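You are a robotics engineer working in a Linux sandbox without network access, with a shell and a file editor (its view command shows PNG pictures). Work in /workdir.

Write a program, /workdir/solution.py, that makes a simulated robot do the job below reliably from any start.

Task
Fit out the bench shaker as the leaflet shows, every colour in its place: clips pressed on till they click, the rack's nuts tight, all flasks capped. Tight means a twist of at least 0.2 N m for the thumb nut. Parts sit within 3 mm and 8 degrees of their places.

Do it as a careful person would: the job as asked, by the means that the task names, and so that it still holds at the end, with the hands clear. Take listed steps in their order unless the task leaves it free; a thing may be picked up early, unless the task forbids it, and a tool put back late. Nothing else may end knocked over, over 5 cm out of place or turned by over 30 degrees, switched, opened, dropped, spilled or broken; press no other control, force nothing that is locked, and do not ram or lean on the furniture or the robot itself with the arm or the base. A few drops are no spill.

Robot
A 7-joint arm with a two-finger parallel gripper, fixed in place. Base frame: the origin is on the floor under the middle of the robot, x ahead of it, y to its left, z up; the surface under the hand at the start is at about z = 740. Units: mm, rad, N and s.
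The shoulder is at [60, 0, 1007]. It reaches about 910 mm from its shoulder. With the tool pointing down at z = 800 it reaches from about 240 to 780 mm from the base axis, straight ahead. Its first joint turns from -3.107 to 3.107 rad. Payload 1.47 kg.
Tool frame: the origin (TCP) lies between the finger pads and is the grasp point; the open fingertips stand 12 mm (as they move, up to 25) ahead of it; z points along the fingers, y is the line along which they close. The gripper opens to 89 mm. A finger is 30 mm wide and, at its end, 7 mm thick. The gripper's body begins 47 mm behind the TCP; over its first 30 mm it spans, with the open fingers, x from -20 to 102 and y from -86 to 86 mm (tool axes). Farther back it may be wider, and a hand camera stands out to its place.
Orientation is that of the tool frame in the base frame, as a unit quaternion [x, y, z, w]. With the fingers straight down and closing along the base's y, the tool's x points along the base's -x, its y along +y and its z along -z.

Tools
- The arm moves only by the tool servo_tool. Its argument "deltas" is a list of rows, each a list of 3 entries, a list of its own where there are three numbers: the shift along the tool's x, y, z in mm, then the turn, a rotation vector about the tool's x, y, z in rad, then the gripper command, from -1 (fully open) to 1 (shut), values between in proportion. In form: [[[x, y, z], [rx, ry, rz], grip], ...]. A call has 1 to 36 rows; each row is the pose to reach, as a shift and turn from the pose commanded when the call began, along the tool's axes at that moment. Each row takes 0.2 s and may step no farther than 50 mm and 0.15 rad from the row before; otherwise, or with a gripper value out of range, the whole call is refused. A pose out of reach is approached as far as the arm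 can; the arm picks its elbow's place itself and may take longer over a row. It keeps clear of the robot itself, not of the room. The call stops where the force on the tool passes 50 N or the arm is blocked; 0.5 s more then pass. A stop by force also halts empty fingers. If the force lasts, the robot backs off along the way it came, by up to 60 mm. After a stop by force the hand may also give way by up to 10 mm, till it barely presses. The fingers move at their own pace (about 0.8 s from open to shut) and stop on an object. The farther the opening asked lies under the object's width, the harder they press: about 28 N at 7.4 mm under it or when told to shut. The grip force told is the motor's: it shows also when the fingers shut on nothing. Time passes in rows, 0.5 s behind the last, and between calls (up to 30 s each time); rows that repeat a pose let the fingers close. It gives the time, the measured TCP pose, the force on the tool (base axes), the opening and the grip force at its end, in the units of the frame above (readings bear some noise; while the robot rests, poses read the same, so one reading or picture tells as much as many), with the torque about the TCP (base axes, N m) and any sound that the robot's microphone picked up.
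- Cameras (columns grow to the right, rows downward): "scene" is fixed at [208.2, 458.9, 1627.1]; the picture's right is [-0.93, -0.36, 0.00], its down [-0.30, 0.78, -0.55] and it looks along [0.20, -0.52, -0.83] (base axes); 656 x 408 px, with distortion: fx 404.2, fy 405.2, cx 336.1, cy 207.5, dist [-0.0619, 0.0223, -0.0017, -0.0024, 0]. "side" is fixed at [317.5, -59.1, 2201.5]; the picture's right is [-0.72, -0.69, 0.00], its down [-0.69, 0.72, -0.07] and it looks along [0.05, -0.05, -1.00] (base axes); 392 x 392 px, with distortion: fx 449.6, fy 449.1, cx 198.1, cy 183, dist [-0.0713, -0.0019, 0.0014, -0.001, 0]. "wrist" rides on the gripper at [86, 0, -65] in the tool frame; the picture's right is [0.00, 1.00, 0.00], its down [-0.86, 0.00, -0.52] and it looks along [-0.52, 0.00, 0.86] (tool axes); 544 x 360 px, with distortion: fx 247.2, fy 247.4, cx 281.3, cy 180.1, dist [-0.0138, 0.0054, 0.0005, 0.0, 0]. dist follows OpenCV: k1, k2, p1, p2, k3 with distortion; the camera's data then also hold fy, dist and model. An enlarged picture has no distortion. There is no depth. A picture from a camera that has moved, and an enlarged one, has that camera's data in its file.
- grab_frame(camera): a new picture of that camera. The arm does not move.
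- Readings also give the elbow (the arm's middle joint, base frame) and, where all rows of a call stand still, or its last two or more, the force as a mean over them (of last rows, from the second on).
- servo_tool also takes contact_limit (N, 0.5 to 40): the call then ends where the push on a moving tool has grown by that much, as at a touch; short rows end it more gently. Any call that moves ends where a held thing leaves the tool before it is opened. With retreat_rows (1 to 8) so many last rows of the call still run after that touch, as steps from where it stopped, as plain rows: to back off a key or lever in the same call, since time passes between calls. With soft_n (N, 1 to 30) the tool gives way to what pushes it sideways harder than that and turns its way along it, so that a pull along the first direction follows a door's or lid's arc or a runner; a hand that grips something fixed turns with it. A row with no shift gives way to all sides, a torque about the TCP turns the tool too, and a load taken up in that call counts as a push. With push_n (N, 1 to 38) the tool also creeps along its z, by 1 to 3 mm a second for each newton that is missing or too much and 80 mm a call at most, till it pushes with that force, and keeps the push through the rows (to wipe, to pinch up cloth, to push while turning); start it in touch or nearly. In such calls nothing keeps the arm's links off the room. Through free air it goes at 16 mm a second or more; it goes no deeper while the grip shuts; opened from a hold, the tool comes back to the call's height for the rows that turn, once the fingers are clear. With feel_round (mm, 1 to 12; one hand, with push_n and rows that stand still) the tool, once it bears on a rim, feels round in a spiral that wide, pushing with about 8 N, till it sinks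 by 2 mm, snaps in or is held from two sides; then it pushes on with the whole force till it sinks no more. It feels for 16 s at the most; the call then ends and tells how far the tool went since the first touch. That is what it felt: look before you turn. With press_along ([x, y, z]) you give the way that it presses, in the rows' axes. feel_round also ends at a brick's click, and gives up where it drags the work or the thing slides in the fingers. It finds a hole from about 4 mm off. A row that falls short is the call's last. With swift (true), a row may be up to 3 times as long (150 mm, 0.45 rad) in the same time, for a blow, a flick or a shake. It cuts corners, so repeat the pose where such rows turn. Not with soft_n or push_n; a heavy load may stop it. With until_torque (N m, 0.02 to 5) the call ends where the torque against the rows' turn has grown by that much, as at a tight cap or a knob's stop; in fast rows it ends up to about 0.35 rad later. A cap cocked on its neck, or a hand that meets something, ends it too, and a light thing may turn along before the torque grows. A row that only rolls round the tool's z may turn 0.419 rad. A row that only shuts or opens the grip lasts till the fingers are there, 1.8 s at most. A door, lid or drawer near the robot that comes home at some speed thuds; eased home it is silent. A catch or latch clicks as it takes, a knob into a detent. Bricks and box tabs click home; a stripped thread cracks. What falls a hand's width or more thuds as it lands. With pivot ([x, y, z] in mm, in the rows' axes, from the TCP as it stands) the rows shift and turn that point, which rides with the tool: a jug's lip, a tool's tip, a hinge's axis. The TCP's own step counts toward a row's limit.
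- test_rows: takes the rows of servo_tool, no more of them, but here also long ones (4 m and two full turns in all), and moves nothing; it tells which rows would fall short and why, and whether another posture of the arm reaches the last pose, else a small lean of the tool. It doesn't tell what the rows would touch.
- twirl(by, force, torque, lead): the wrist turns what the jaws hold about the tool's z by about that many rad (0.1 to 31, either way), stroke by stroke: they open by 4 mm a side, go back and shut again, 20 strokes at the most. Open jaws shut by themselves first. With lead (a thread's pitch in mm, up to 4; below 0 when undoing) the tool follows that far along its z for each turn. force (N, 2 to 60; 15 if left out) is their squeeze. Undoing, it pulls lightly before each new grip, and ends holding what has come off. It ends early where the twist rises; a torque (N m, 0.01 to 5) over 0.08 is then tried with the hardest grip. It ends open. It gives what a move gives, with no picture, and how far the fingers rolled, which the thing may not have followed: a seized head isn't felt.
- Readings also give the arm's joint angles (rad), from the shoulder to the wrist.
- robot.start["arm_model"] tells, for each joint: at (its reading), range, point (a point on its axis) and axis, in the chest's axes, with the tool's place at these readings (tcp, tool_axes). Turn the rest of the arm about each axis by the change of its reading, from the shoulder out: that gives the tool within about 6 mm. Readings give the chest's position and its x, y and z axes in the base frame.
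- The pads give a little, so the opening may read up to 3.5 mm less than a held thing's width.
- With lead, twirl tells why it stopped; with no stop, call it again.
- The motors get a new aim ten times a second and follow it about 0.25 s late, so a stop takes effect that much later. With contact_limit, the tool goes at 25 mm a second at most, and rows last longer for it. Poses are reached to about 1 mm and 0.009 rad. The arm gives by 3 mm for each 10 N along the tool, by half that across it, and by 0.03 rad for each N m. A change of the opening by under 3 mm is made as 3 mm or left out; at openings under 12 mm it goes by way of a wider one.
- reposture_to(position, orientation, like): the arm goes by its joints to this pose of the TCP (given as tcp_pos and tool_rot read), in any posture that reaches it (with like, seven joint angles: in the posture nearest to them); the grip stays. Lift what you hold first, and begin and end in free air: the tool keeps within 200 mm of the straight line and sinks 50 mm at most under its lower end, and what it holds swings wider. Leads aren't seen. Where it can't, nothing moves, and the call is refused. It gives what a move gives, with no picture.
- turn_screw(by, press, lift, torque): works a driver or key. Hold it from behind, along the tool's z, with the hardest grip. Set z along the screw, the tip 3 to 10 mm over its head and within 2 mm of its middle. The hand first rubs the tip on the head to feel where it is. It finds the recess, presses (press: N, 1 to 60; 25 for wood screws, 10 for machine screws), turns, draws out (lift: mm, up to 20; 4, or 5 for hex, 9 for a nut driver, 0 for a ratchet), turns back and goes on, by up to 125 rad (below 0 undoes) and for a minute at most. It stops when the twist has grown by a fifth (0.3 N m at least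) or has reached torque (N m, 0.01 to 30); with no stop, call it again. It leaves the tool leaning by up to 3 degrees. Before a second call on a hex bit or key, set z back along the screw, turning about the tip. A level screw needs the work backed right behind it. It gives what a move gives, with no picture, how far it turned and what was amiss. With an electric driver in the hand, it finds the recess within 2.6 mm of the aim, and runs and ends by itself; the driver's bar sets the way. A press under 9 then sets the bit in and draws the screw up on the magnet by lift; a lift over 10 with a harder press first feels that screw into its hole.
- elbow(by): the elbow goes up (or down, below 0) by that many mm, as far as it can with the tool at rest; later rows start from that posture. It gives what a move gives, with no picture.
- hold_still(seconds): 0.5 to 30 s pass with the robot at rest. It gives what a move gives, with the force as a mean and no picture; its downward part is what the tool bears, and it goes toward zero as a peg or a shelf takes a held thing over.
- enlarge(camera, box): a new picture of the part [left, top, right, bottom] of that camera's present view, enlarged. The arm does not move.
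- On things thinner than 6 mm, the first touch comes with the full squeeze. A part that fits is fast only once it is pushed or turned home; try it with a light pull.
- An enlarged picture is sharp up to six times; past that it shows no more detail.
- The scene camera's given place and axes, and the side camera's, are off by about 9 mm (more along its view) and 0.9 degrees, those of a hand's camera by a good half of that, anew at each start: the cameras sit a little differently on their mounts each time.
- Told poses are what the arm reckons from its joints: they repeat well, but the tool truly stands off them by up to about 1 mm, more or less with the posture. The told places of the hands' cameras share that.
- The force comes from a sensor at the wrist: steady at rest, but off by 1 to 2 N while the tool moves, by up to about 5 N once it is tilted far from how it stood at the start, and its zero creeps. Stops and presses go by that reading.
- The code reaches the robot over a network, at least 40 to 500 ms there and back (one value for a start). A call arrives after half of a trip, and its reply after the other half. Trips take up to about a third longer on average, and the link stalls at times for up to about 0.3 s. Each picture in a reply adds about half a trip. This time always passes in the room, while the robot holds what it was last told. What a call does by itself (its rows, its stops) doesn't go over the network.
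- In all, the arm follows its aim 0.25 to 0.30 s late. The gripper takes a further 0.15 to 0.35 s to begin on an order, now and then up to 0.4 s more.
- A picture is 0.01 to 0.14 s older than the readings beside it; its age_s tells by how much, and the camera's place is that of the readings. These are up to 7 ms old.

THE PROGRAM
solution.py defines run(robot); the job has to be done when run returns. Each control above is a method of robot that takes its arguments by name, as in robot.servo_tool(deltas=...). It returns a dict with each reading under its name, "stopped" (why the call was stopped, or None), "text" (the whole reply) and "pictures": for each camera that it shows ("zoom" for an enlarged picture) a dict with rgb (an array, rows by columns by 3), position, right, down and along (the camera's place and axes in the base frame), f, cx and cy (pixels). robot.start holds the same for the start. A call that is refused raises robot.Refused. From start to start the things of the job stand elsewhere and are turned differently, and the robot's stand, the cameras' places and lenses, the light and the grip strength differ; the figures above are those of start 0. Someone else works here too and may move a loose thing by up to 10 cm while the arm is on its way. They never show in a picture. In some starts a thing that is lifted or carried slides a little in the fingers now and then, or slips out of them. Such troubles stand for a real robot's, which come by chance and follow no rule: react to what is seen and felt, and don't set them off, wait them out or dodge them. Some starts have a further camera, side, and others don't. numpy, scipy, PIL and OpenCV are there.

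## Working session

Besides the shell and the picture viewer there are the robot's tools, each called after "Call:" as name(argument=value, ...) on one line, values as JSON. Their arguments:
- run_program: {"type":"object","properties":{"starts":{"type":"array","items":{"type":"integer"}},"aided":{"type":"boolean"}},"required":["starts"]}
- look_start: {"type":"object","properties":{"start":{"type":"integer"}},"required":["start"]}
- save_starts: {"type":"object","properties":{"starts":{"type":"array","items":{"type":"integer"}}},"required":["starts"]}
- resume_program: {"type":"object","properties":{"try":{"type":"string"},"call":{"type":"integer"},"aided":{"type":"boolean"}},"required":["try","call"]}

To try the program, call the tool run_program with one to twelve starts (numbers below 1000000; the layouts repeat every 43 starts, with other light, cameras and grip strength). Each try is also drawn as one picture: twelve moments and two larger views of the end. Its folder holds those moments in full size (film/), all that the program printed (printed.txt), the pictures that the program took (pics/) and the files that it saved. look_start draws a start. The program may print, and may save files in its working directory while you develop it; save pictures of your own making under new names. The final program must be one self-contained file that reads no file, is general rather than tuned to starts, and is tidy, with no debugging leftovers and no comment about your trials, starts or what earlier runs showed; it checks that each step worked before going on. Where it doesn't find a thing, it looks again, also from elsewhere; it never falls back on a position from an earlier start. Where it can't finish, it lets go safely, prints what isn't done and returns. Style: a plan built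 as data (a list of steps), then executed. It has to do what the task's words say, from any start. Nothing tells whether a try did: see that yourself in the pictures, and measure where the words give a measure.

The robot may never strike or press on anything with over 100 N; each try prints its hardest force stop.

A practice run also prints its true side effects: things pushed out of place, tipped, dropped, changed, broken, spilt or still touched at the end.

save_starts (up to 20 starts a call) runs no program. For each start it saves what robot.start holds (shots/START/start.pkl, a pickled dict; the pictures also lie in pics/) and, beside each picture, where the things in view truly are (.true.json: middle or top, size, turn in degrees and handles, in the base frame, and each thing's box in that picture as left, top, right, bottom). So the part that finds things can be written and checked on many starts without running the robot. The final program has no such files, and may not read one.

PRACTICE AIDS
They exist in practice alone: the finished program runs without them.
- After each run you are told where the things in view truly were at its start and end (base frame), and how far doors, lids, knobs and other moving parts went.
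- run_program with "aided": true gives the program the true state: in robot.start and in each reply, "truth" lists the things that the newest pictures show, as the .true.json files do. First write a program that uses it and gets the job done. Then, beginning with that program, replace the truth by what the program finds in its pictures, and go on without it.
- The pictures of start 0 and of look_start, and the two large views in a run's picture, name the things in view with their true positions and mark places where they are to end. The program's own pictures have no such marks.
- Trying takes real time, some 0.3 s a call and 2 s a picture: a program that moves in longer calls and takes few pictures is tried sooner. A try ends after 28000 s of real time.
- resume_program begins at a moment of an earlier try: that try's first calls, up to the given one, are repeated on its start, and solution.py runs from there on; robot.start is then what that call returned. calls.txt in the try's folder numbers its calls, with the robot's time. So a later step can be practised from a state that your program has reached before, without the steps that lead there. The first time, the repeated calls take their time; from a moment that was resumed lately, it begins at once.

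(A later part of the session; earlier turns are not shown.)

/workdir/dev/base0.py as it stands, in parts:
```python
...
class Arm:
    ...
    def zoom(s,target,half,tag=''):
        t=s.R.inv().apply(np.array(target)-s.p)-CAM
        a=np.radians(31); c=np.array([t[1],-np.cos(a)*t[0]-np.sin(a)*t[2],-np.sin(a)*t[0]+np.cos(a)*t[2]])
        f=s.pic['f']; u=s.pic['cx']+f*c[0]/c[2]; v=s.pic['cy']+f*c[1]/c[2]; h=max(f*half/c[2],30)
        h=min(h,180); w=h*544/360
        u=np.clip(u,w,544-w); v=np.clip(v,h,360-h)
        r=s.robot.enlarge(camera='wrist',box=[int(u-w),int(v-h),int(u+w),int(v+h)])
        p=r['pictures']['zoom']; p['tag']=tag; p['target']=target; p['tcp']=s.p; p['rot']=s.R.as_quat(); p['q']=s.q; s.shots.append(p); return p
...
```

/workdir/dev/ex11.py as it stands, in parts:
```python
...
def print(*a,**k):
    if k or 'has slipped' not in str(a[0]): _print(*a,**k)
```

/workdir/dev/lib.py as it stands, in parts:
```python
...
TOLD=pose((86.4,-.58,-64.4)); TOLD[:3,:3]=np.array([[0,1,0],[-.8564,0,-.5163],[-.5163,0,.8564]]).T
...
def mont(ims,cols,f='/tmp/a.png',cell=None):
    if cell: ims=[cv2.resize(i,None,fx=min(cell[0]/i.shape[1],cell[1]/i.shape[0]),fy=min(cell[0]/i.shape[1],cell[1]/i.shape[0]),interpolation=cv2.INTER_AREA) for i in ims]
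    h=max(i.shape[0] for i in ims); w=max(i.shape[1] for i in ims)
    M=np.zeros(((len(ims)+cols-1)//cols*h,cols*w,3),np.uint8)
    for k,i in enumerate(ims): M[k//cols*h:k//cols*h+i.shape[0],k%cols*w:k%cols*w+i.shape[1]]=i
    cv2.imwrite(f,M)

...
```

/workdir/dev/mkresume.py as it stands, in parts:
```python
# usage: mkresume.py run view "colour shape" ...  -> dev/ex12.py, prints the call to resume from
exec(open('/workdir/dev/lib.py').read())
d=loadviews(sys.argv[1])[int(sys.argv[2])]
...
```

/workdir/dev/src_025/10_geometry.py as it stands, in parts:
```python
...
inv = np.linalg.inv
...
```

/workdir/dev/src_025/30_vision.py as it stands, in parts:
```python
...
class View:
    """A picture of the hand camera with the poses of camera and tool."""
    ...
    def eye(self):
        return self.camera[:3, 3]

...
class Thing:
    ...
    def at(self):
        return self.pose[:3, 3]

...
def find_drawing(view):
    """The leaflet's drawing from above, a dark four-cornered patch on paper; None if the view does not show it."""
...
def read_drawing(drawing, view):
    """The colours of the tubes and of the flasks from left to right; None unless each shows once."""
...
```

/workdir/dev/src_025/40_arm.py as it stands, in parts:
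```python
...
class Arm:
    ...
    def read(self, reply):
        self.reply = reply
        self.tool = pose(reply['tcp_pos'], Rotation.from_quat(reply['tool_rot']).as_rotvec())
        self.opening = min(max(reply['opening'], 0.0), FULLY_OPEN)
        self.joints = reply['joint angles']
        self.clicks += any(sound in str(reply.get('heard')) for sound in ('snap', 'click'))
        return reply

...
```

Call:
run_program(starts=[212,213,217,219,223,228,231,236,240,244,248,254])

```text
start 212: the program ran to its end; ended at 1633 s after 603 calls; force stops 0; side effects: none; picture: runs/025_start212/film.png
truly, at the start (base frame, mm): shaker tube rack middle [505.0, 235.0, 760.0], turned -2.0 degrees; white culture tube middle [558.0, 161.0, 794.0], turned -92.0 degrees; orange culture tube middle [390.0, 167.0, 794.0], turned -92.0 degrees; purple culture tube middle [614.0, 159.0, 794.0], turned -92.0 degrees; pink culture tube middle [502.0, 163.0, 794.0], turned -92.0 degrees; black culture tube middle [446.0, 165.0, 794.0], turned -92.0 degrees; red taped flask middle [605.0, -543.0, 784.0], turned -90.0 degrees; red slip cap middle [384.0, 95.0, 756.0], turned -92.0 degrees; yellow taped flask middle [395.0, -387.0, 784.0], turned -90.0 degrees; yellow slip cap middle [498.0, 91.0, 756.0], turned -92.0 degrees; green taped flask middle [605.0, -387.0, 784.0], turned -90.0 degrees; green slip cap middle [500.0, -465.0, 756.0], turned -90.0 degrees; blue taped flask middle [395.0, -543.0, 784.0], turned -90.0 degrees; blue slip cap middle [441.0, 93.0, 756.0], turned -92.0 degrees; thumb nut middle [562.0, 89.0, 765.0], turned -92.0 degrees; thumb nut middle [618.0, 87.0, 765.0], turned -92.0 degrees
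truly, at the end (base frame, mm): shaker tube rack middle [613.0, -150.0, 830.0], turned -90.0 degrees; white culture tube middle [613.0, -95.0, 869.0], turned -123.0 degrees; orange culture tube middle [612.0, -123.0, 869.0], turned -137.0 degrees; purple culture tube middle [612.0, -150.0, 869.0], turned -137.0 degrees; pink culture tube middle [613.0, -179.0, 869.0], turned -151.0 degrees; black culture tube middle [612.0, -206.0, 869.0], turned -137.0 degrees; red taped flask middle [518.0, -33.0, 862.0], turned -45.0 degrees; red slip cap middle [518.0, -33.0, 893.0], turned -93.0 degrees; yellow taped flask middle [518.0, -111.0, 862.0], turned -60.0 degrees; yellow slip cap middle [518.0, -112.0, 893.0], turned -122.0 degrees; green taped flask middle [518.0, -189.0, 862.0], turned -75.0 degrees; green slip cap middle [518.0, -189.0, 893.0], turned -75.0 degrees; blue taped flask middle [517.0, -267.0, 862.0], turned -60.0 degrees; blue slip cap middle [517.0, -267.0, 893.0], turned 148.0 degrees; thumb nut middle [612.0, -57.0, 840.0], turned -118.0 degrees; thumb nut middle [612.0, -243.0, 840.0], turned -133.0 degrees
mount the clip: the clip is not where it was
the shaker is fitted out

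start 213: the program ran to its end; ended at 1637 s after 546 calls; force stops 0; side effects: none; picture: runs/025_start213/film.png
truly, at the start (base frame, mm): shaker tube rack middle [498.0, 345.0, 760.0], turned 1.0 degrees; white culture tube middle [556.0, 274.0, 794.0], turned -89.0 degrees; orange culture tube middle [388.0, 271.0, 794.0], turned -89.0 degrees; purple culture tube middle [612.0, 275.0, 794.0], turned -89.0 degrees; pink culture tube middle [500.0, 273.0, 794.0], turned -89.0 degrees; black culture tube middle [444.0, 272.0, 794.0], turned -89.0 degrees; red taped flask middle [605.0, -443.0, 784.0], turned -90.0 degrees; red slip cap middle [385.0, 199.0, 756.0], turned -89.0 degrees; yellow taped flask middle [395.0, -287.0, 784.0], turned -90.0 degrees; yellow slip cap middle [499.0, 201.0, 756.0], turned -89.0 degrees; green taped flask middle [605.0, -287.0, 784.0], turned -90.0 degrees; green slip cap middle [500.0, -365.0, 756.0], turned -90.0 degrees; blue taped flask middle [395.0, -443.0, 784.0], turned -90.0 degrees; blue slip cap middle [442.0, 200.0, 756.0], turned -89.0 degrees; thumb nut middle [563.0, 202.0, 765.0], turned -89.0 degrees; thumb nut middle [619.0, 203.0, 765.0], turned -89.0 degrees
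truly, at the end (base frame, mm): shaker tube rack middle [612.0, -49.0, 830.0], turned -90.0 degrees; white culture tube middle [612.0, 6.0, 869.0], turned -119.0 degrees; orange culture tube middle [612.0, -22.0, 869.0], turned -135.0 degrees; purple culture tube middle [612.0, -50.0, 869.0], turned -134.0 degrees; pink culture tube middle [612.0, -78.0, 869.0], turned -149.0 degrees; black culture tube middle [612.0, -105.0, 869.0], turned -134.0 degrees; red taped flask middle [518.0, 67.0, 862.0], turned -46.0 degrees; red slip cap middle [519.0, 67.0, 893.0], turned -179.0 degrees; yellow taped flask middle [518.0, -10.0, 862.0], turned -46.0 degrees; yellow slip cap middle [519.0, -11.0, 893.0], turned -165.0 degrees; green taped flask middle [518.0, -88.0, 862.0], turned -75.0 degrees; green slip cap middle [518.0, -88.0, 893.0], turned -90.0 degrees; blue taped flask middle [517.0, -166.0, 862.0], turned -60.0 degrees; blue slip cap middle [518.0, -166.0, 893.0], turned -134.0 degrees; thumb nut middle [612.0, 43.0, 840.0], turned -113.0 degrees; thumb nut middle [612.0, -143.0, 840.0], turned -144.0 degrees
the shaker is fitted out

start 217: the program ran to its end; ended at 1718 s after 586 calls; force stops 0; side effects: none; picture: runs/025_start217/film.png
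truly, at the start (base frame, mm): shaker tube rack middle [158.0, 690.0, 760.0], turned 44.0 degrees; white culture tube middle [248.0, 677.0, 794.0], turned -46.0 degrees; orange culture tube middle [127.0, 560.0, 794.0], turned -46.0 degrees; purple culture tube middle [288.0, 715.0, 794.0], turned -46.0 degrees; pink culture tube middle [208.0, 638.0, 794.0], turned -46.0 degrees; black culture tube middle [167.0, 599.0, 794.0], turned -46.0 degrees; red taped flask middle [776.0, 221.0, 784.0], turned -45.0 degrees; red slip cap middle [174.0, 505.0, 756.0], turned -46.0 degrees; yellow taped flask middle [518.0, 182.0, 784.0], turned -45.0 degrees; yellow slip cap middle [256.0, 584.0, 756.0], turned -46.0 degrees; green taped flask middle [666.0, 331.0, 784.0], turned -45.0 degrees; green slip cap middle [647.0, 202.0, 756.0], turned -45.0 degrees; blue taped flask middle [628.0, 72.0, 784.0], turned -45.0 degrees; blue slip cap middle [215.0, 545.0, 756.0], turned -46.0 degrees; thumb nut middle [302.0, 629.0, 765.0], turned -46.0 degrees; thumb nut middle [343.0, 668.0, 765.0], turned -46.0 degrees
truly, at the end (base frame, mm): shaker tube rack middle [503.0, 503.0, 830.0], turned -45.0 degrees; white culture tube middle [464.0, 542.0, 869.0], turned 29.0 degrees; orange culture tube middle [483.0, 523.0, 869.0], turned -76.0 degrees; purple culture tube middle [503.0, 503.0, 869.0], turned -166.0 degrees; pink culture tube middle [523.0, 483.0, 869.0], turned -91.0 degrees; black culture tube middle [542.0, 463.0, 869.0], turned -76.0 degrees; red taped flask middle [354.0, 519.0, 862.0], turned 0.0 degrees; red slip cap middle [354.0, 520.0, 893.0], turned -76.0 degrees; yellow taped flask middle [409.0, 464.0, 862.0], turned -15.0 degrees; yellow slip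 cap middle [409.0, 465.0, 893.0], turned -1.0 degrees; green taped flask middle [464.0, 409.0, 862.0], turned -30.0 degrees; green slip cap middle [465.0, 409.0, 893.0], turned 45.0 degrees; blue taped flask middle [519.0, 354.0, 862.0], turned -16.0 degrees; blue slip cap middle [520.0, 354.0, 893.0], turned -136.0 degrees; thumb nut middle [438.0, 569.0, 840.0], turned -72.0 degrees; thumb nut middle [569.0, 438.0, 840.0], turned -26.0 degrees
mount the teal rack: the teal rack is not where it was
the shaker is fitted out

start 219: the program ran to its end; ended at 1557 s after 541 calls; force stops 0; side effects: none; picture: runs/025_start219/film.png
truly, at the start (base frame, mm): shaker tube rack middle [177.0, 597.0, 760.0], turned 48.0 degrees; white culture tube middle [268.0, 590.0, 794.0], turned -42.0 degrees; orange culture tube middle [155.0, 466.0, 794.0], turned -42.0 degrees; purple culture tube middle [305.0, 632.0, 794.0], turned -42.0 degrees; pink culture tube middle [230.0, 549.0, 794.0], turned -42.0 degrees; black culture tube middle [192.0, 507.0, 794.0], turned -42.0 degrees; red taped flask middle [787.0, 105.0, 784.0], turned -42.0 degrees; red slip cap middle [205.0, 415.0, 756.0], turned -42.0 degrees; yellow taped flask middle [531.0, 54.0, 784.0], turned -42.0 degrees; yellow slip cap middle [282.0, 499.0, 756.0], turned -42.0 degrees; green taped flask middle [672.0, 210.0, 784.0], turned -42.0 degrees; green slip cap middle [659.0, 80.0, 756.0], turned -42.0 degrees; blue taped flask middle [646.0, -51.0, 784.0], turned -42.0 degrees; blue slip cap middle [244.0, 457.0, 756.0], turned -42.0 degrees; thumb nut middle [325.0, 546.0, 765.0], turned -42.0 degrees; thumb nut middle [363.0, 588.0, 765.0], turned -42.0 degrees
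truly, at the end (base frame, mm): shaker tube rack middle [540.0, 397.0, 830.0], turned -45.0 degrees; white culture tube middle [501.0, 437.0, 869.0], turned -72.0 degrees; orange culture tube middle [521.0, 417.0, 869.0], turned -88.0 degrees; purple culture tube middle [540.0, 397.0, 869.0], turned -87.0 degrees; pink culture tube middle [559.0, 378.0, 869.0], turned -87.0 degrees; black culture tube middle [579.0, 357.0, 869.0], turned -88.0 degrees; red taped flask middle [391.0, 414.0, 862.0], turned 3.0 degrees; red slip cap middle [391.0, 414.0, 893.0], turned -57.0 degrees; yellow taped flask middle [445.0, 359.0, 862.0], turned -13.0 degrees; yellow slip cap middle [446.0, 359.0, 893.0], turned -102.0 degrees; green taped flask middle [500.0, 304.0, 862.0], turned -27.0 degrees; green slip cap middle [501.0, 304.0, 893.0], turned -12.0 degrees; blue taped flask middle [556.0, 249.0, 862.0], turned -12.0 degrees; blue slip cap middle [556.0, 249.0, 893.0], turned -27.0 degrees; thumb nut middle [473.0, 463.0, 840.0], turned -65.0 degrees; thumb nut middle [605.0, 332.0, 840.0], turned -98.0 degrees
the shaker is fitted out

start 223: the program ran to its end; ended at 1557 s after 557 calls; force stops 0; side effects: none; picture: runs/025_start223/film.png
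truly, at the start (base frame, mm): shaker tube rack middle [445.0, 242.0, 760.0], turned 1.0 degrees; white culture tube middle [502.0, 171.0, 794.0], turned -89.0 degrees; orange culture tube middle [334.0, 168.0, 794.0], turned -89.0 degrees; purple culture tube middle [558.0, 172.0, 794.0], turned -89.0 degrees; pink culture tube middle [446.0, 170.0, 794.0], turned -89.0 degrees; black culture tube middle [390.0, 169.0, 794.0], turned -89.0 degrees; red taped flask middle [555.0, -543.0, 784.0], turned -90.0 degrees; red slip cap middle [331.0, 96.0, 756.0], turned -89.0 degrees; yellow taped flask middle [345.0, -387.0, 784.0], turned -90.0 degrees; yellow slip cap middle [445.0, 98.0, 756.0], turned -89.0 degrees; green taped flask middle [555.0, -387.0, 784.0], turned -90.0 degrees; green slip cap middle [450.0, -465.0, 756.0], turned -90.0 degrees; blue taped flask middle [345.0, -543.0, 784.0], turned -90.0 degrees; blue slip cap middle [388.0, 97.0, 756.0], turned -89.0 degrees; thumb nut middle [509.0, 99.0, 765.0], turned -89.0 degrees; thumb nut middle [565.0, 100.0, 765.0], turned -89.0 degrees
truly, at the end (base frame, mm): shaker tube rack middle [561.0, -150.0, 830.0], turned -90.0 degrees; white culture tube middle [562.0, -94.0, 869.0], turned -119.0 degrees; orange culture tube middle [562.0, -123.0, 869.0], turned -134.0 degrees; purple culture tube middle [562.0, -150.0, 869.0], turned -134.0 degrees; pink culture tube middle [562.0, -179.0, 869.0], turned -150.0 degrees; black culture tube middle [562.0, -206.0, 869.0], turned -134.0 degrees; red taped flask middle [468.0, -33.0, 862.0], turned -45.0 degrees; red slip cap middle [468.0, -33.0, 893.0], turned -134.0 degrees; yellow taped flask middle [467.0, -111.0, 862.0], turned -44.0 degrees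; yellow slip cap middle [468.0, -111.0, 893.0], turned -104.0 degrees; green taped flask middle [468.0, -189.0, 862.0], turned -75.0 degrees; green slip cap middle [468.0, -189.0, 893.0], turned -15.0 degrees; blue taped flask middle [468.0, -266.0, 862.0], turned -61.0 degrees; blue slip cap middle [468.0, -267.0, 893.0], turned -89.0 degrees; thumb nut middle [562.0, -57.0, 840.0], turned -109.0 degrees; thumb nut middle [562.0, -243.0, 840.0], turned -144.0 degrees
the shaker is fitted out

start 228: the program ran to its end; ended at 1980 s after 737 calls; force stops 0; side effects: none; picture: runs/025_start228/film.png
truly, at the start (base frame, mm): shaker tube rack middle [146.0, 633.0, 760.0], turned 45.0 degrees; white culture tube middle [237.0, 621.0, 794.0], turned -45.0 degrees; orange culture tube middle [118.0, 503.0, 794.0], turned -45.0 degrees; purple culture tube middle [276.0, 661.0, 794.0], turned -45.0 degrees; pink culture tube middle [197.0, 582.0, 794.0], turned -45.0 degrees; black culture tube middle [157.0, 542.0, 794.0], turned -45.0 degrees; red taped flask middle [771.0, 148.0, 784.0], turned -46.0 degrees; red slip cap middle [166.0, 449.0, 756.0], turned -45.0 degrees; yellow taped flask middle [511.0, 113.0, 784.0], turned -46.0 degrees; yellow slip cap middle [247.0, 530.0, 756.0], turned -45.0 degrees; green taped flask middle [662.0, 260.0, 784.0], turned -46.0 degrees; green slip cap middle [641.0, 130.0, 756.0], turned -46.0 degrees; blue taped flask middle [620.0, 1.0, 784.0], turned -46.0 degrees; blue slip cap middle [206.0, 489.0, 756.0], turned -45.0 degrees; thumb nut middle [292.0, 575.0, 765.0], turned -45.0 degrees; thumb nut middle [331.0, 614.0, 765.0], turned -45.0 degrees
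truly, at the end (base frame, mm): shaker tube rack middle [504.0, 433.0, 830.0], turned -45.0 degrees; white culture tube middle [464.0, 472.0, 869.0], turned -75.0 degrees; orange culture tube middle [484.0, 453.0, 869.0], turned -90.0 degrees; purple culture tube middle [505.0, 433.0, 869.0], turned -90.0 degrees; pink culture tube middle [523.0, 413.0, 869.0], turned -62.0 degrees; black culture tube middle [543.0, 393.0, 869.0], turned -90.0 degrees; red taped flask middle [354.0, 449.0, 862.0], turned 0.0 degrees; red slip cap middle [354.0, 450.0, 893.0], turned -83.0 degrees; yellow taped flask middle [410.0, 394.0, 862.0], turned -16.0 degrees; yellow slip cap middle [410.0, 394.0, 893.0], turned -61.0 degrees; green taped flask middle [465.0, 339.0, 862.0], turned -30.0 degrees; green slip cap middle [465.0, 339.0, 893.0], turned -1.0 degrees; blue taped flask middle [519.0, 284.0, 862.0], turned -16.0 degrees; blue slip cap middle [519.0, 285.0, 893.0], turned 16.0 degrees; thumb nut middle [438.0, 498.0, 840.0], turned -67.0 degrees; thumb nut middle [569.0, 367.0, 840.0], turned -89.0 degrees
mount the pink tube: the pink tube has slipped
mount the blue cap: the blue cap has slipped
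mount the yellow cap: the yellow cap has slipped
the shaker is fitted out

start 231: the program ran to its end; ended at 1591 s after 586 calls; force stops 0; side effects: none; picture: runs/025_start231/film.png
truly, at the start (base frame, mm): shaker tube rack middle [500.0, 287.0, 760.0], turned 0.0 degrees; white culture tube middle [556.0, 215.0, 794.0], turned -90.0 degrees; orange culture tube middle [388.0, 215.0, 794.0], turned -90.0 degrees; purple culture tube middle [612.0, 215.0, 794.0], turned -90.0 degrees; pink culture tube middle [500.0, 215.0, 794.0], turned -90.0 degrees; black culture tube middle [444.0, 215.0, 794.0], turned -90.0 degrees; red taped flask middle [605.0, -493.0, 784.0], turned -90.0 degrees; red slip cap middle [384.0, 143.0, 756.0], turned -90.0 degrees; yellow taped flask middle [395.0, -337.0, 784.0], turned -90.0 degrees; yellow slip cap middle [498.0, 143.0, 756.0], turned -90.0 degrees; green taped flask middle [605.0, -337.0, 784.0], turned -90.0 degrees; green slip cap middle [500.0, -415.0, 756.0], turned -90.0 degrees; blue taped flask middle [395.0, -493.0, 784.0], turned -90.0 degrees; blue slip cap middle [441.0, 143.0, 756.0], turned -90.0 degrees; thumb nut middle [562.0, 143.0, 765.0], turned -90.0 degrees; thumb nut middle [618.0, 143.0, 765.0], turned -90.0 degrees
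truly, at the end (base frame, mm): shaker tube rack middle [612.0, -101.0, 830.0], turned -90.0 degrees; white culture tube middle [612.0, -45.0, 869.0], turned -120.0 degrees; orange culture tube middle [612.0, -73.0, 869.0], turned -135.0 degrees; purple culture tube middle [612.0, -100.0, 869.0], turned -135.0 degrees; pink culture tube middle [612.0, -129.0, 869.0], turned -150.0 degrees; black culture tube middle [612.0, -156.0, 869.0], turned -135.0 degrees; red taped flask middle [518.0, 17.0, 862.0], turned -45.0 degrees; red slip cap middle [518.0, 17.0, 893.0], turned -121.0 degrees; yellow taped flask middle [518.0, -61.0, 862.0], turned -61.0 degrees; yellow slip cap middle [518.0, -61.0, 893.0], turned -166.0 degrees; green taped flask middle [518.0, -140.0, 862.0], turned -75.0 degrees; green slip cap middle [518.0, -140.0, 893.0], turned -90.0 degrees; blue taped flask middle [518.0, -217.0, 862.0], turned -60.0 degrees; blue slip cap middle [518.0, -217.0, 893.0], turned -135.0 degrees; thumb nut middle [612.0, -7.0, 840.0], turned -114.0 degrees; thumb nut middle [612.0, -193.0, 840.0], turned -131.0 degrees
mount the clip: the fingers have not got round the clip
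the shaker is fitted out

start 236: the program ran to its end; ended at 1495 s after 546 calls; force stops 0; side effects: none; picture: runs/025_start236/film.png
truly, at the start (base frame, mm): shaker tube rack middle [500.0, 337.0, 760.0], turned 0.0 degrees; white culture tube middle [556.0, 265.0, 794.0], turned -90.0 degrees; orange culture tube middle [388.0, 265.0, 794.0], turned -90.0 degrees; purple culture tube middle [612.0, 265.0, 794.0], turned -90.0 degrees; pink culture tube middle [500.0, 265.0, 794.0], turned -90.0 degrees; black culture tube middle [444.0, 265.0, 794.0], turned -90.0 degrees; red taped flask middle [597.0, -440.0, 784.0], turned -88.0 degrees; red slip cap middle [384.0, 193.0, 756.0], turned -90.0 degrees; yellow taped flask middle [382.0, -292.0, 784.0], turned -88.0 degrees; yellow slip cap middle [498.0, 193.0, 756.0], turned -90.0 degrees; green taped flask middle [591.0, -284.0, 784.0], turned -88.0 degrees; green slip cap middle [489.0, -366.0, 756.0], turned -88.0 degrees; blue taped flask middle [387.0, -448.0, 784.0], turned -88.0 degrees; blue slip cap middle [441.0, 193.0, 756.0], turned -90.0 degrees; thumb nut middle [562.0, 193.0, 765.0], turned -90.0 degrees; thumb nut middle [618.0, 193.0, 765.0], turned -90.0 degrees
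truly, at the end (base frame, mm): shaker tube rack middle [613.0, -51.0, 830.0], turned -90.0 degrees; white culture tube middle [612.0, 6.0, 869.0], turned -120.0 degrees; orange culture tube middle [613.0, -22.0, 869.0], turned -135.0 degrees; purple culture tube middle [613.0, -50.0, 869.0], turned -135.0 degrees; pink culture tube middle [613.0, -79.0, 869.0], turned -150.0 degrees; black culture tube middle [614.0, -107.0, 869.0], turned -136.0 degrees; red taped flask middle [518.0, 67.0, 862.0], turned -43.0 degrees; red slip cap middle [519.0, 67.0, 893.0], turned -120.0 degrees; yellow taped flask middle [519.0, -11.0, 862.0], turned -43.0 degrees; yellow slip cap middle [519.0, -12.0, 893.0], turned -120.0 degrees; green taped flask middle [518.0, -88.0, 862.0], turned -73.0 degrees; green slip cap middle [518.0, -89.0, 893.0], turned -58.0 degrees; blue taped flask middle [519.0, -167.0, 862.0], turned -58.0 degrees; blue slip cap middle [519.0, -167.0, 893.0], turned -90.0 degrees; thumb nut middle [612.0, 43.0, 840.0], turned -114.0 degrees; thumb nut middle [612.0, -143.0, 840.0], turned -125.0 degrees
the shaker is fitted out

start 240: the program ran to its end; ended at 1744 s after 574 calls; force stops 0; side effects: none; picture: runs/025_start240/film.png
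truly, at the start (base frame, mm): shaker tube rack middle [500.0, 387.0, 760.0], turned 0.0 degrees; white culture tube middle [556.0, 315.0, 794.0], turned -90.0 degrees; orange culture tube middle [388.0, 315.0, 794.0], turned -90.0 degrees; purple culture tube middle [612.0, 315.0, 794.0], turned -90.0 degrees; pink culture tube middle [500.0, 315.0, 794.0], turned -90.0 degrees; black culture tube middle [444.0, 315.0, 794.0], turned -90.0 degrees; red taped flask middle [588.0, -391.0, 784.0], turned -88.0 degrees; red slip cap middle [384.0, 243.0, 756.0], turned -90.0 degrees; yellow taped flask middle [373.0, -243.0, 784.0], turned -88.0 degrees; yellow slip cap middle [498.0, 243.0, 756.0], turned -90.0 degrees; green taped flask middle [582.0, -236.0, 784.0], turned -88.0 degrees; green slip cap middle [480.0, -317.0, 756.0], turned -88.0 degrees; blue taped flask middle [378.0, -399.0, 784.0], turned -88.0 degrees; blue slip cap middle [441.0, 243.0, 756.0], turned -90.0 degrees; thumb nut middle [562.0, 243.0, 765.0], turned -90.0 degrees; thumb nut middle [618.0, 243.0, 765.0], turned -90.0 degrees
truly, at the end (base frame, mm): shaker tube rack middle [612.0, -1.0, 830.0], turned -90.0 degrees; white culture tube middle [612.0, 55.0, 869.0], turned -120.0 degrees; orange culture tube middle [612.0, 27.0, 869.0], turned -135.0 degrees; purple culture tube middle [612.0, -1.0, 869.0], turned -135.0 degrees; pink culture tube middle [612.0, -29.0, 869.0], turned -150.0 degrees; black culture tube middle [612.0, -57.0, 869.0], turned -135.0 degrees; red taped flask middle [518.0, 116.0, 862.0], turned -43.0 degrees; red slip cap middle [517.0, 116.0, 893.0], turned -75.0 degrees; yellow taped flask middle [518.0, 38.0, 862.0], turned -43.0 degrees; yellow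 slip cap middle [519.0, 38.0, 893.0], turned -150.0 degrees; green taped flask middle [518.0, -40.0, 862.0], turned -73.0 degrees; green slip cap middle [518.0, -40.0, 893.0], turned -58.0 degrees; blue taped flask middle [518.0, -118.0, 862.0], turned -58.0 degrees; blue slip cap middle [519.0, -118.0, 893.0], turned 150.0 degrees; thumb nut middle [612.0, 93.0, 840.0], turned -115.0 degrees; thumb nut middle [612.0, -93.0, 840.0], turned -138.0 degrees
mount the clip: the clip is not where it was
the shaker is fitted out

start 244: the program ran to its end; ended at 1767 s after 587 calls; force stops 0; side effects: none; picture: runs/025_start244/film.png
truly, at the start (base frame, mm): shaker tube rack middle [182.0, 662.0, 760.0], turned 47.0 degrees; white culture tube middle [273.0, 654.0, 794.0], turned -43.0 degrees; orange culture tube middle [159.0, 530.0, 794.0], turned -43.0 degrees; purple culture tube middle [311.0, 695.0, 794.0], turned -43.0 degrees; pink culture tube middle [235.0, 613.0, 794.0], turned -43.0 degrees; black culture tube middle [197.0, 572.0, 794.0], turned -43.0 degrees; red taped flask middle [815.0, 179.0, 784.0], turned -45.0 degrees; red slip cap middle [209.0, 479.0, 756.0], turned -43.0 degrees; yellow taped flask middle [556.0, 141.0, 784.0], turned -45.0 degrees; yellow slip cap middle [287.0, 563.0, 756.0], turned -43.0 degrees; green taped flask middle [705.0, 290.0, 784.0], turned -45.0 degrees; green slip cap middle [686.0, 160.0, 756.0], turned -45.0 degrees; blue taped flask middle [667.0, 31.0, 784.0], turned -45.0 degrees; blue slip cap middle [248.0, 521.0, 756.0], turned -43.0 degrees; thumb nut middle [330.0, 610.0, 765.0], turned -43.0 degrees; thumb nut middle [368.0, 651.0, 765.0], turned -43.0 degrees
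truly, at the end (base frame, mm): shaker tube rack middle [539.0, 468.0, 830.0], turned -45.0 degrees; white culture tube middle [500.0, 507.0, 869.0], turned -73.0 degrees; orange culture tube middle [519.0, 488.0, 869.0], turned -73.0 degrees; purple culture tube middle [540.0, 468.0, 869.0], turned -150.0 degrees; pink culture tube middle [559.0, 447.0, 869.0], turned -89.0 degrees; black culture tube middle [578.0, 428.0, 869.0], turned -73.0 degrees; red taped flask middle [390.0, 484.0, 862.0], turned 0.0 degrees; red slip cap middle [390.0, 485.0, 893.0], turned -149.0 degrees; yellow taped flask middle [445.0, 428.0, 862.0], turned -16.0 degrees; yellow slip cap middle [444.0, 429.0, 893.0], turned -73.0 degrees; green taped flask middle [500.0, 373.0, 862.0], turned -30.0 degrees; green slip cap middle [500.0, 373.0, 893.0], turned -45.0 degrees; blue taped flask middle [554.0, 319.0, 862.0], turned -16.0 degrees; blue slip cap middle [554.0, 319.0, 893.0], turned -58.0 degrees; thumb nut middle [473.0, 534.0, 840.0], turned -67.0 degrees; thumb nut middle [605.0, 402.0, 840.0], turned -38.0 degrees
mount the blue flask: the blue flask is not where it was
the shaker is fitted out

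start 248: the program ran to its end; ended at 2461 s after 873 calls; force stops 0; side effects: none; picture: runs/025_start248/film.png
truly, at the start (base frame, mm): shaker tube rack middle [446.0, 299.0, 760.0], turned 0.0 degrees; white culture tube middle [502.0, 227.0, 794.0], turned -90.0 degrees; orange culture tube middle [334.0, 227.0, 794.0], turned -90.0 degrees; purple culture tube middle [558.0, 227.0, 794.0], turned -90.0 degrees; pink culture tube middle [446.0, 227.0, 794.0], turned -90.0 degrees; black culture tube middle [390.0, 227.0, 794.0], turned -90.0 degrees; red taped flask middle [557.0, -486.0, 784.0], turned -88.0 degrees; red slip cap middle [330.0, 155.0, 756.0], turned -90.0 degrees; yellow taped flask middle [341.0, -339.0, 784.0], turned -88.0 degrees; yellow slip cap middle [444.0, 155.0, 756.0], turned -90.0 degrees; green taped flask middle [551.0, -330.0, 784.0], turned -88.0 degrees; green slip cap middle [449.0, -413.0, 756.0], turned -88.0 degrees; blue taped flask middle [348.0, -495.0, 784.0], turned -88.0 degrees; blue slip cap middle [387.0, 155.0, 756.0], turned -90.0 degrees; thumb nut middle [508.0, 155.0, 765.0], turned -90.0 degrees; thumb nut middle [564.0, 155.0, 765.0], turned -90.0 degrees
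truly, at the end (base frame, mm): shaker tube rack middle [562.0, -99.0, 830.0], turned -90.0 degrees; white culture tube middle [562.0, -43.0, 869.0], turned -114.0 degrees; orange culture tube middle [563.0, -71.0, 869.0], turned -144.0 degrees; purple culture tube middle [563.0, -100.0, 869.0], turned -144.0 degrees; pink culture tube middle [562.0, -127.0, 869.0], turned -130.0 degrees; black culture tube middle [562.0, -156.0, 869.0], turned -147.0 degrees; red taped flask middle [469.0, 16.0, 862.0], turned -43.0 degrees; red slip cap middle [469.0, 16.0, 893.0], turned -119.0 degrees; yellow taped flask middle [469.0, -62.0, 862.0], turned -43.0 degrees; yellow slip cap middle [469.0, -62.0, 893.0], turned -139.0 degrees; green taped flask middle [469.0, -140.0, 862.0], turned -72.0 degrees; green slip cap middle [469.0, -140.0, 893.0], turned -57.0 degrees; blue taped flask middle [468.0, -218.0, 862.0], turned -58.0 degrees; blue slip cap middle [469.0, -218.0, 893.0], turned 130.0 degrees; thumb nut middle [562.0, -7.0, 840.0], turned -119.0 degrees; thumb nut middle [562.0, -193.0, 840.0], turned -146.0 degrees
mount the black tube: the black tube is not where it was
mount the pink tube: the pink tube is not where it was
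mount the purple tube: the purple tube is not where it was
mount the orange tube: the orange tube is not where it was
mount the white tube: the white tube is not where it was
mount the blue cap: the blue cap is not where it was
mount the yellow cap: the yellow cap is not where it was
mount the red cap: the red cap is not where it was
the shaker is fitted out

start 254: the program ran to its end; ended at 112 s after 43 calls; force stops 0; side effects: none; picture: runs/025_start254/film.png
truly, at the start (base frame, mm): shaker tube rack middle [214.0, 631.0, 760.0], turned 44.0 degrees; white culture tube middle [304.0, 618.0, 794.0], turned -46.0 degrees; orange culture tube middle [184.0, 501.0, 794.0], turned -46.0 degrees; purple culture tube middle [345.0, 657.0, 794.0], turned -46.0 degrees; pink culture tube middle [264.0, 579.0, 794.0], turned -46.0 degrees; black culture tube middle [224.0, 540.0, 794.0], turned -46.0 degrees; red taped flask middle [847.0, 150.0, 784.0], turned -45.0 degrees; red slip cap middle [231.0, 447.0, 756.0], turned -46.0 degrees; yellow taped flask middle [588.0, 112.0, 784.0], turned -45.0 degrees; yellow slip cap middle [313.0, 526.0, 756.0], turned -46.0 degrees; green taped flask middle [737.0, 260.0, 784.0], turned -45.0 degrees; green slip cap middle [718.0, 131.0, 756.0], turned -45.0 degrees; blue taped flask middle [699.0, 1.0, 784.0], turned -45.0 degrees; blue slip cap middle [272.0, 487.0, 756.0], turned -46.0 degrees; thumb nut middle [359.0, 571.0, 765.0], turned -46.0 degrees; thumb nut middle [399.0, 610.0, 765.0], turned -46.0 degrees
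truly, at the end (base frame, mm): shaker tube rack middle [214.0, 631.0, 760.0], turned 44.0 degrees; white culture tube middle [304.0, 618.0, 794.0], turned -46.0 degrees; orange culture tube middle [184.0, 501.0, 794.0], turned -46.0 degrees; purple culture tube middle [345.0, 657.0, 794.0], turned -46.0 degrees; pink culture tube middle [264.0, 579.0, 794.0], turned -46.0 degrees; black culture tube middle [224.0, 540.0, 794.0], turned -46.0 degrees; red taped flask middle [847.0, 150.0, 784.0], turned -45.0 degrees; red slip cap middle [231.0, 447.0, 756.0], turned -46.0 degrees; yellow taped flask middle [588.0, 112.0, 784.0], turned -45.0 degrees; yellow slip cap middle [313.0, 526.0, 756.0], turned -46.0 degrees; green taped flask middle [737.0, 260.0, 784.0], turned -45.0 degrees; green slip cap middle [718.0, 131.0, 756.0], turned -45.0 degrees; blue taped flask middle [699.0, 1.0, 784.0], turned -45.0 degrees; blue slip cap middle [272.0, 487.0, 756.0], turned -46.0 degrees; thumb nut middle [359.0, 571.0, 765.0], turned -46.0 degrees; thumb nut middle [399.0, 610.0, 765.0], turned -46.0 degrees
stopped: the leaflet cannot be read
not done: the whole job
```

```bash
cd /workdir && ls runs/025_start254/pics | tr '\n' ' '; cat runs/025_start254/pics/$(ls runs/025_start254/pics | grep zoom | grep -v true | grep json | tail -1) | head -c 700; ls runs/025_start248/pics | wc -l; cat > /tmp/q.py <<'EOF'
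exec(open('/workdir/dev/lib.py').read())
fs=sorted(glob.glob('/workdir/runs/025_start254/pics/*.png'))
ims=[]
for f in fs:
    im=cv2.imread(f); cv2.putText(im,f.split('/')[-1],(3,16),0,.6,(0,255,255),2); ims.append(im)
mont(ims[-12:],4,cell=(480,320))
EOF
python3 /tmp/q.py
```

```text
000_scene.json 000_scene.png 000_side.json 000_side.png 000_wrist.json 000_wrist.png 003_zoom.json 003_zoom.png 008_zoom.json 008_zoom.png 012_zoom.json 012_zoom.png 016_zoom.json 016_zoom.png 020_zoom.json 020_zoom.png 024_zoom.json 024_zoom.png 028_zoom.json 028_zoom.png 032_zoom.json 032_zoom.png 036_zoom.json 036_zoom.png 042_zoom.json 042_zoom.png 048_zoom.json 048_zoom.png 054_zoom.json 054_zoom.png 055_zoom.json 055_zoom.png {"position": [656.0, 305.2, 1037.8], "right": [-0.9933, -0.1153, 0.0049], "down": [-0.0421, 0.4016, 0.9148], "along": [-0.1074, 0.9085, -0.4039], "f": 644.4, "cx": 321.3, "cy": 473.3, "age_s": 0.045}486
```

View /tmp/a.png

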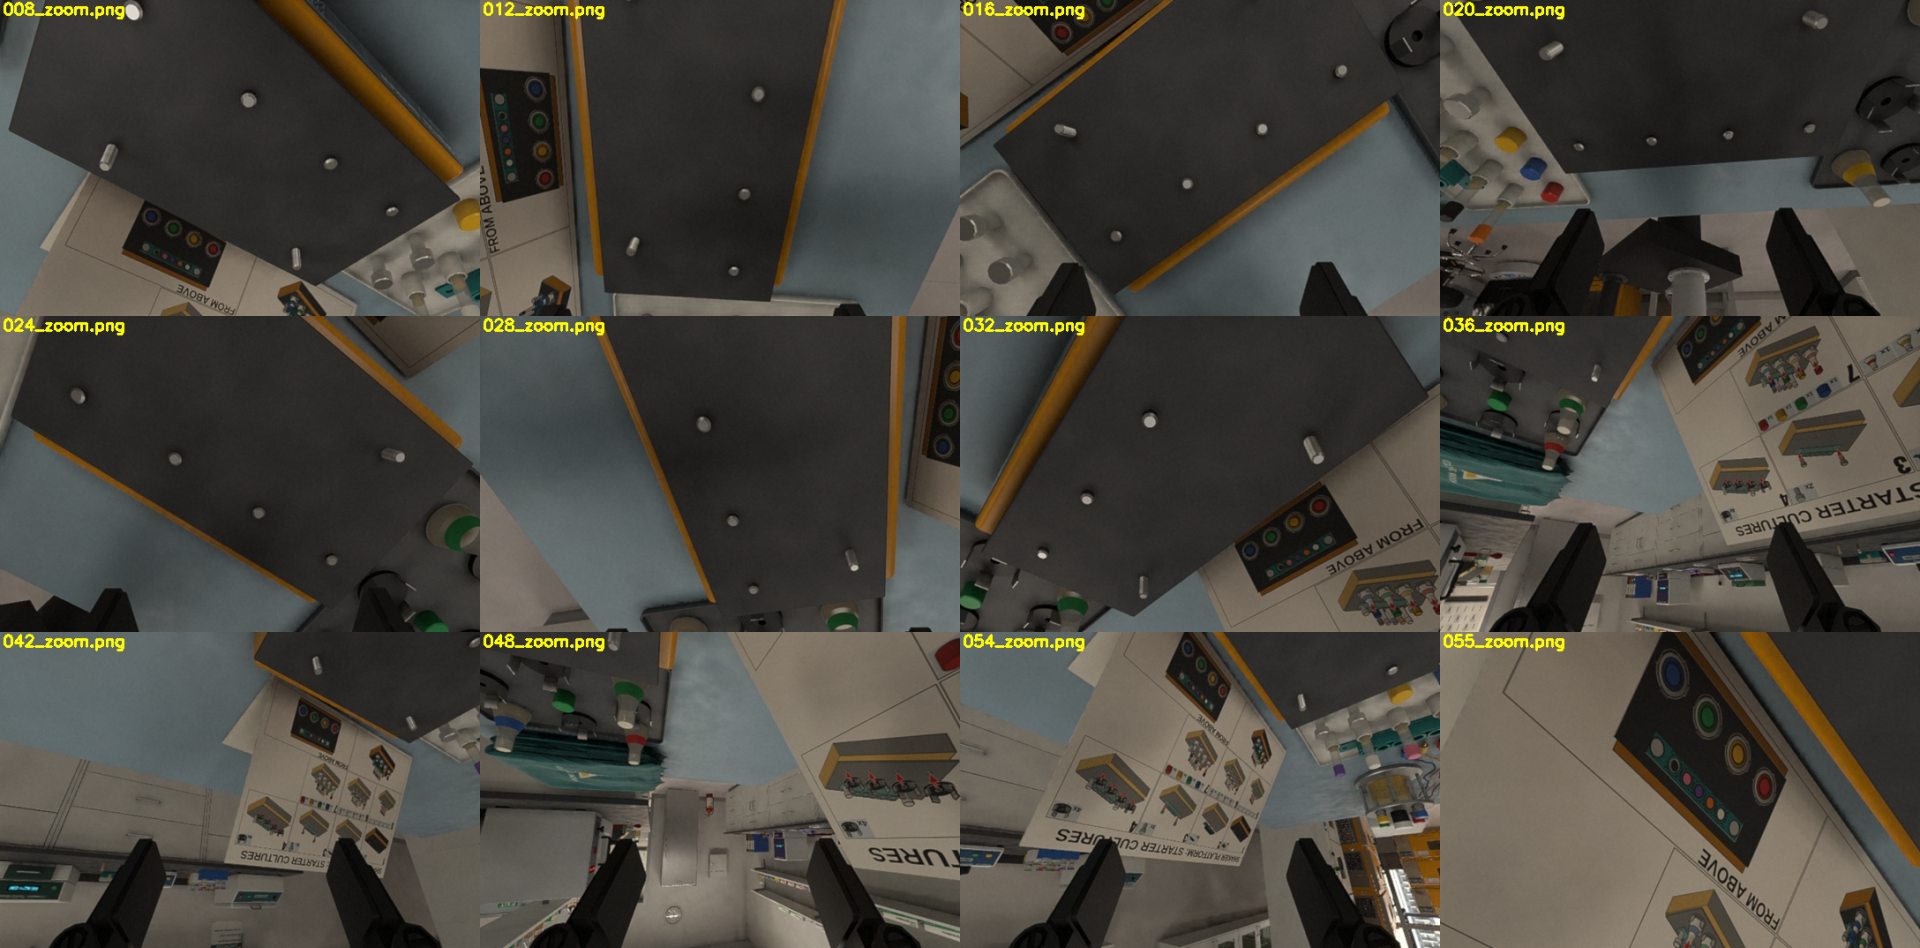

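```bash
cd /workdir && cat >> dev/lib.py <<'EOF'
import json
def picview(f,err=np.eye(4)):
    p=json.load(open(f[:-4]+'.json')); p['rgb']=cv2.imread(f)[:,:,::-1].copy()
    v=View(p,np.eye(4),88.8,np.eye(4)); v.tool=v.camera@inv(TOLD); v.hand=(v.tool,v.hand[1]); v.camera=v.camera@err
    return v
EOF
cat > /tmp/q.py <<'EOF'
exec(open('/workdir/dev/lib.py').read())
for f in sorted(glob.glob('/workdir/runs/0[12]*/views00.pkl')):
    try:
        V=pickle.load(open(f,'rb')); d=V[-1]; T={n:p for n,c,p,*_ in d['things']}
        n=sum('leaflet' in v['by'] for v in V)
        if n: m=inv(T['shaker'])@T['leaflet']; print(f.split('/')[-2],T['shaker'][:2,3].round(),m[:3,3].round(),m[:3,2].round(2),n)
    except Exception as e: pass
for f in sorted(glob.glob('/workdir/runs/025_start254/pics/*zoom.png')):
    v=picview(f); d=find_drawing(v); print(f[-12:],d and (round(d.quality,2),d.at.round(),read_drawing(d,v) is not None))
EOF
python3 /tmp/q.py
```

```text
018_start45 [467. 467.] [288. -96. -30.] [-0.82 -0.27  0.5 ] 2
018_start47 [502. 361.] [ 163. -215.  -30.] [-0.87 -0.07  0.5 ] 2
018_start5 [537. 396.] [ 255. -123.  -31.] [-0.83 -0.26  0.49] 2
018_start50 [538. 325.] [ 275. -155.  -29.] [-0.82 -0.28  0.49] 3
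018_start51 [ 510. -150.] [277. -23. -29.] [-0.81 -0.31  0.5 ] 2
018_start52 [502. 361.] [170. -30. -30.] [-0.87  0.05  0.5 ] 2
018_start54 [431. 432.] [218. -35. -30.] [-0.86  0.14  0.49] 2
018_start55 [510. -50.] [ 160. -228.  -31.] [-0.87  0.    0.5 ] 6
018_start56 [467. 397.] [ 238. -117.  -28.] [-0.87 -0.04  0.49] 2
018_start57 [ 511. -150.] [ 212. -173.  -28.] [-0.86 -0.09  0.5 ] 2
018_start59 [ 560. -100.] [ 231. -120.  -30.] [-0.85  0.18  0.5 ] 2
018_start60 [539. 395.] [210. -93. -29.] [-0.86  0.09  0.5 ] 2
019_start15 [ 560. -200.] [259. -78. -30.] [-0.85 -0.17  0.5 ] 2
020_start45 [466. 466.] [289. -95. -30.] [-0.82 -0.27  0.5 ] 2
020_start47 [502. 360.] [ 164. -213.  -30.] [-0.86 -0.07  0.5 ] 3
020_start51 [ 510. -150.] [277. -23. -30.] [-0.81 -0.31  0.5 ] 2
020_start55 [510. -49.] [ 160. -229.  -31.] [-0.87  0.    0.5 ] 2
020_start57 [ 510. -149.] [ 212. -174.  -28.] [-0.86 -0.1   0.5 ] 2
020_start59 [ 559. -100.] [ 232. -120.  -30.] [-0.85  0.18  0.5 ] 2
020_start60 [539. 395.] [209. -93. -30.] [-0.86  0.09  0.5 ] 2
021_start62 [ 560. -100.] [ 196. -103.  -30.] [-0.84  0.22  0.5 ] 2
021_start63 [537. 394.] [201. -60. -30.] [-0.86  0.11  0.5 ] 2
021_start64 [560. -48.] [216. -58. -31.] [-0.87 -0.09  0.49] 2
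021_start65 [538. 324.] [ 208. -223.  -29.] [-0.87 -0.02  0.5 ] 2
021_start66 [431. 431.] [ 205. -146.  -30.] [-0.83  0.25  0.5 ] 2
021_start67 [466. 396.] [181.  54. -31.] [-0.83  0.25  0.5 ] 3
022_start111 [560.   1.] [248. -11. -31.] [-0.86 -0.15  0.49] 2
022_start113 [559. -49.] [274. -46. -32.] [-0.82 -0.29  0.5 ] 2
022_start114 [560.   0.] [210.  33. -30.] [-0.86  0.28  0.43] 2
022_start115 [502. 431.] [170.  20. -30.] [-0.84  0.2   0.5 ] 3
022_start117 [466. 396.] [191. -91. -31.] [-0.87  0.01  0.5 ] 2
022_start118 [501. 431.] [ 189. -143.  -31.] [-0.87 -0.03  0.49] 2
022_start119 [ 510. -100.] [ 243. -203.  -31.] [-0.83 -0.23  0.51] 3
022_start121 [538. 326.] [ 237. -108.  -30.] [-0.87  0.01  0.49] 2
023_start122 [538. 396.] [ 239. -128.  -30.] [-0.86 -0.11  0.49] 2
023_start123 [ 561. -100.] [ 162. -103.  -30.] [-0.85  0.14  0.5 ] 2
023_start124 [503. 431.] [ 211. -149.  -30.] [-0.86  0.14  0.5 ] 2
023_start125 [537. 395.] [146.   8. -21.] [-0.83  0.1   0.56] 5
003_zoom.png None
008_zoom.png (0.86, array([638., 518., 776.]), True)
012_zoom.png (0.89, array([636., 516., 779.]), True)
016_zoom.png None
020_zoom.png None
024_zoom.png None
028_zoom.png None
032_zoom.png None
036_zoom.png None
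042_zoom.png (0.59, array([ 656.,  364., 1057.]), False)
048_zoom.png None
054_zoom.png (0.74, array([637., 516., 778.]), True)
055_zoom.png None
```

```bash
cd /workdir && cat > /tmp/q.py <<'EOF'
exec(open('/workdir/dev/lib.py').read())
fs=sorted(glob.glob('/workdir/runs/025_start248/film/*.png'))
ims=[]
for k in (0,4,5,6,7,11):
    im=cv2.imread(fs[k]); cv2.putText(im,fs[k].split('/')[-1],(3,16),0,.6,(0,255,255),2); ims.append(im)
mont(ims,3,cell=(640,400))
EOF
python3 /tmp/q.py
```

```text
(no output)
```

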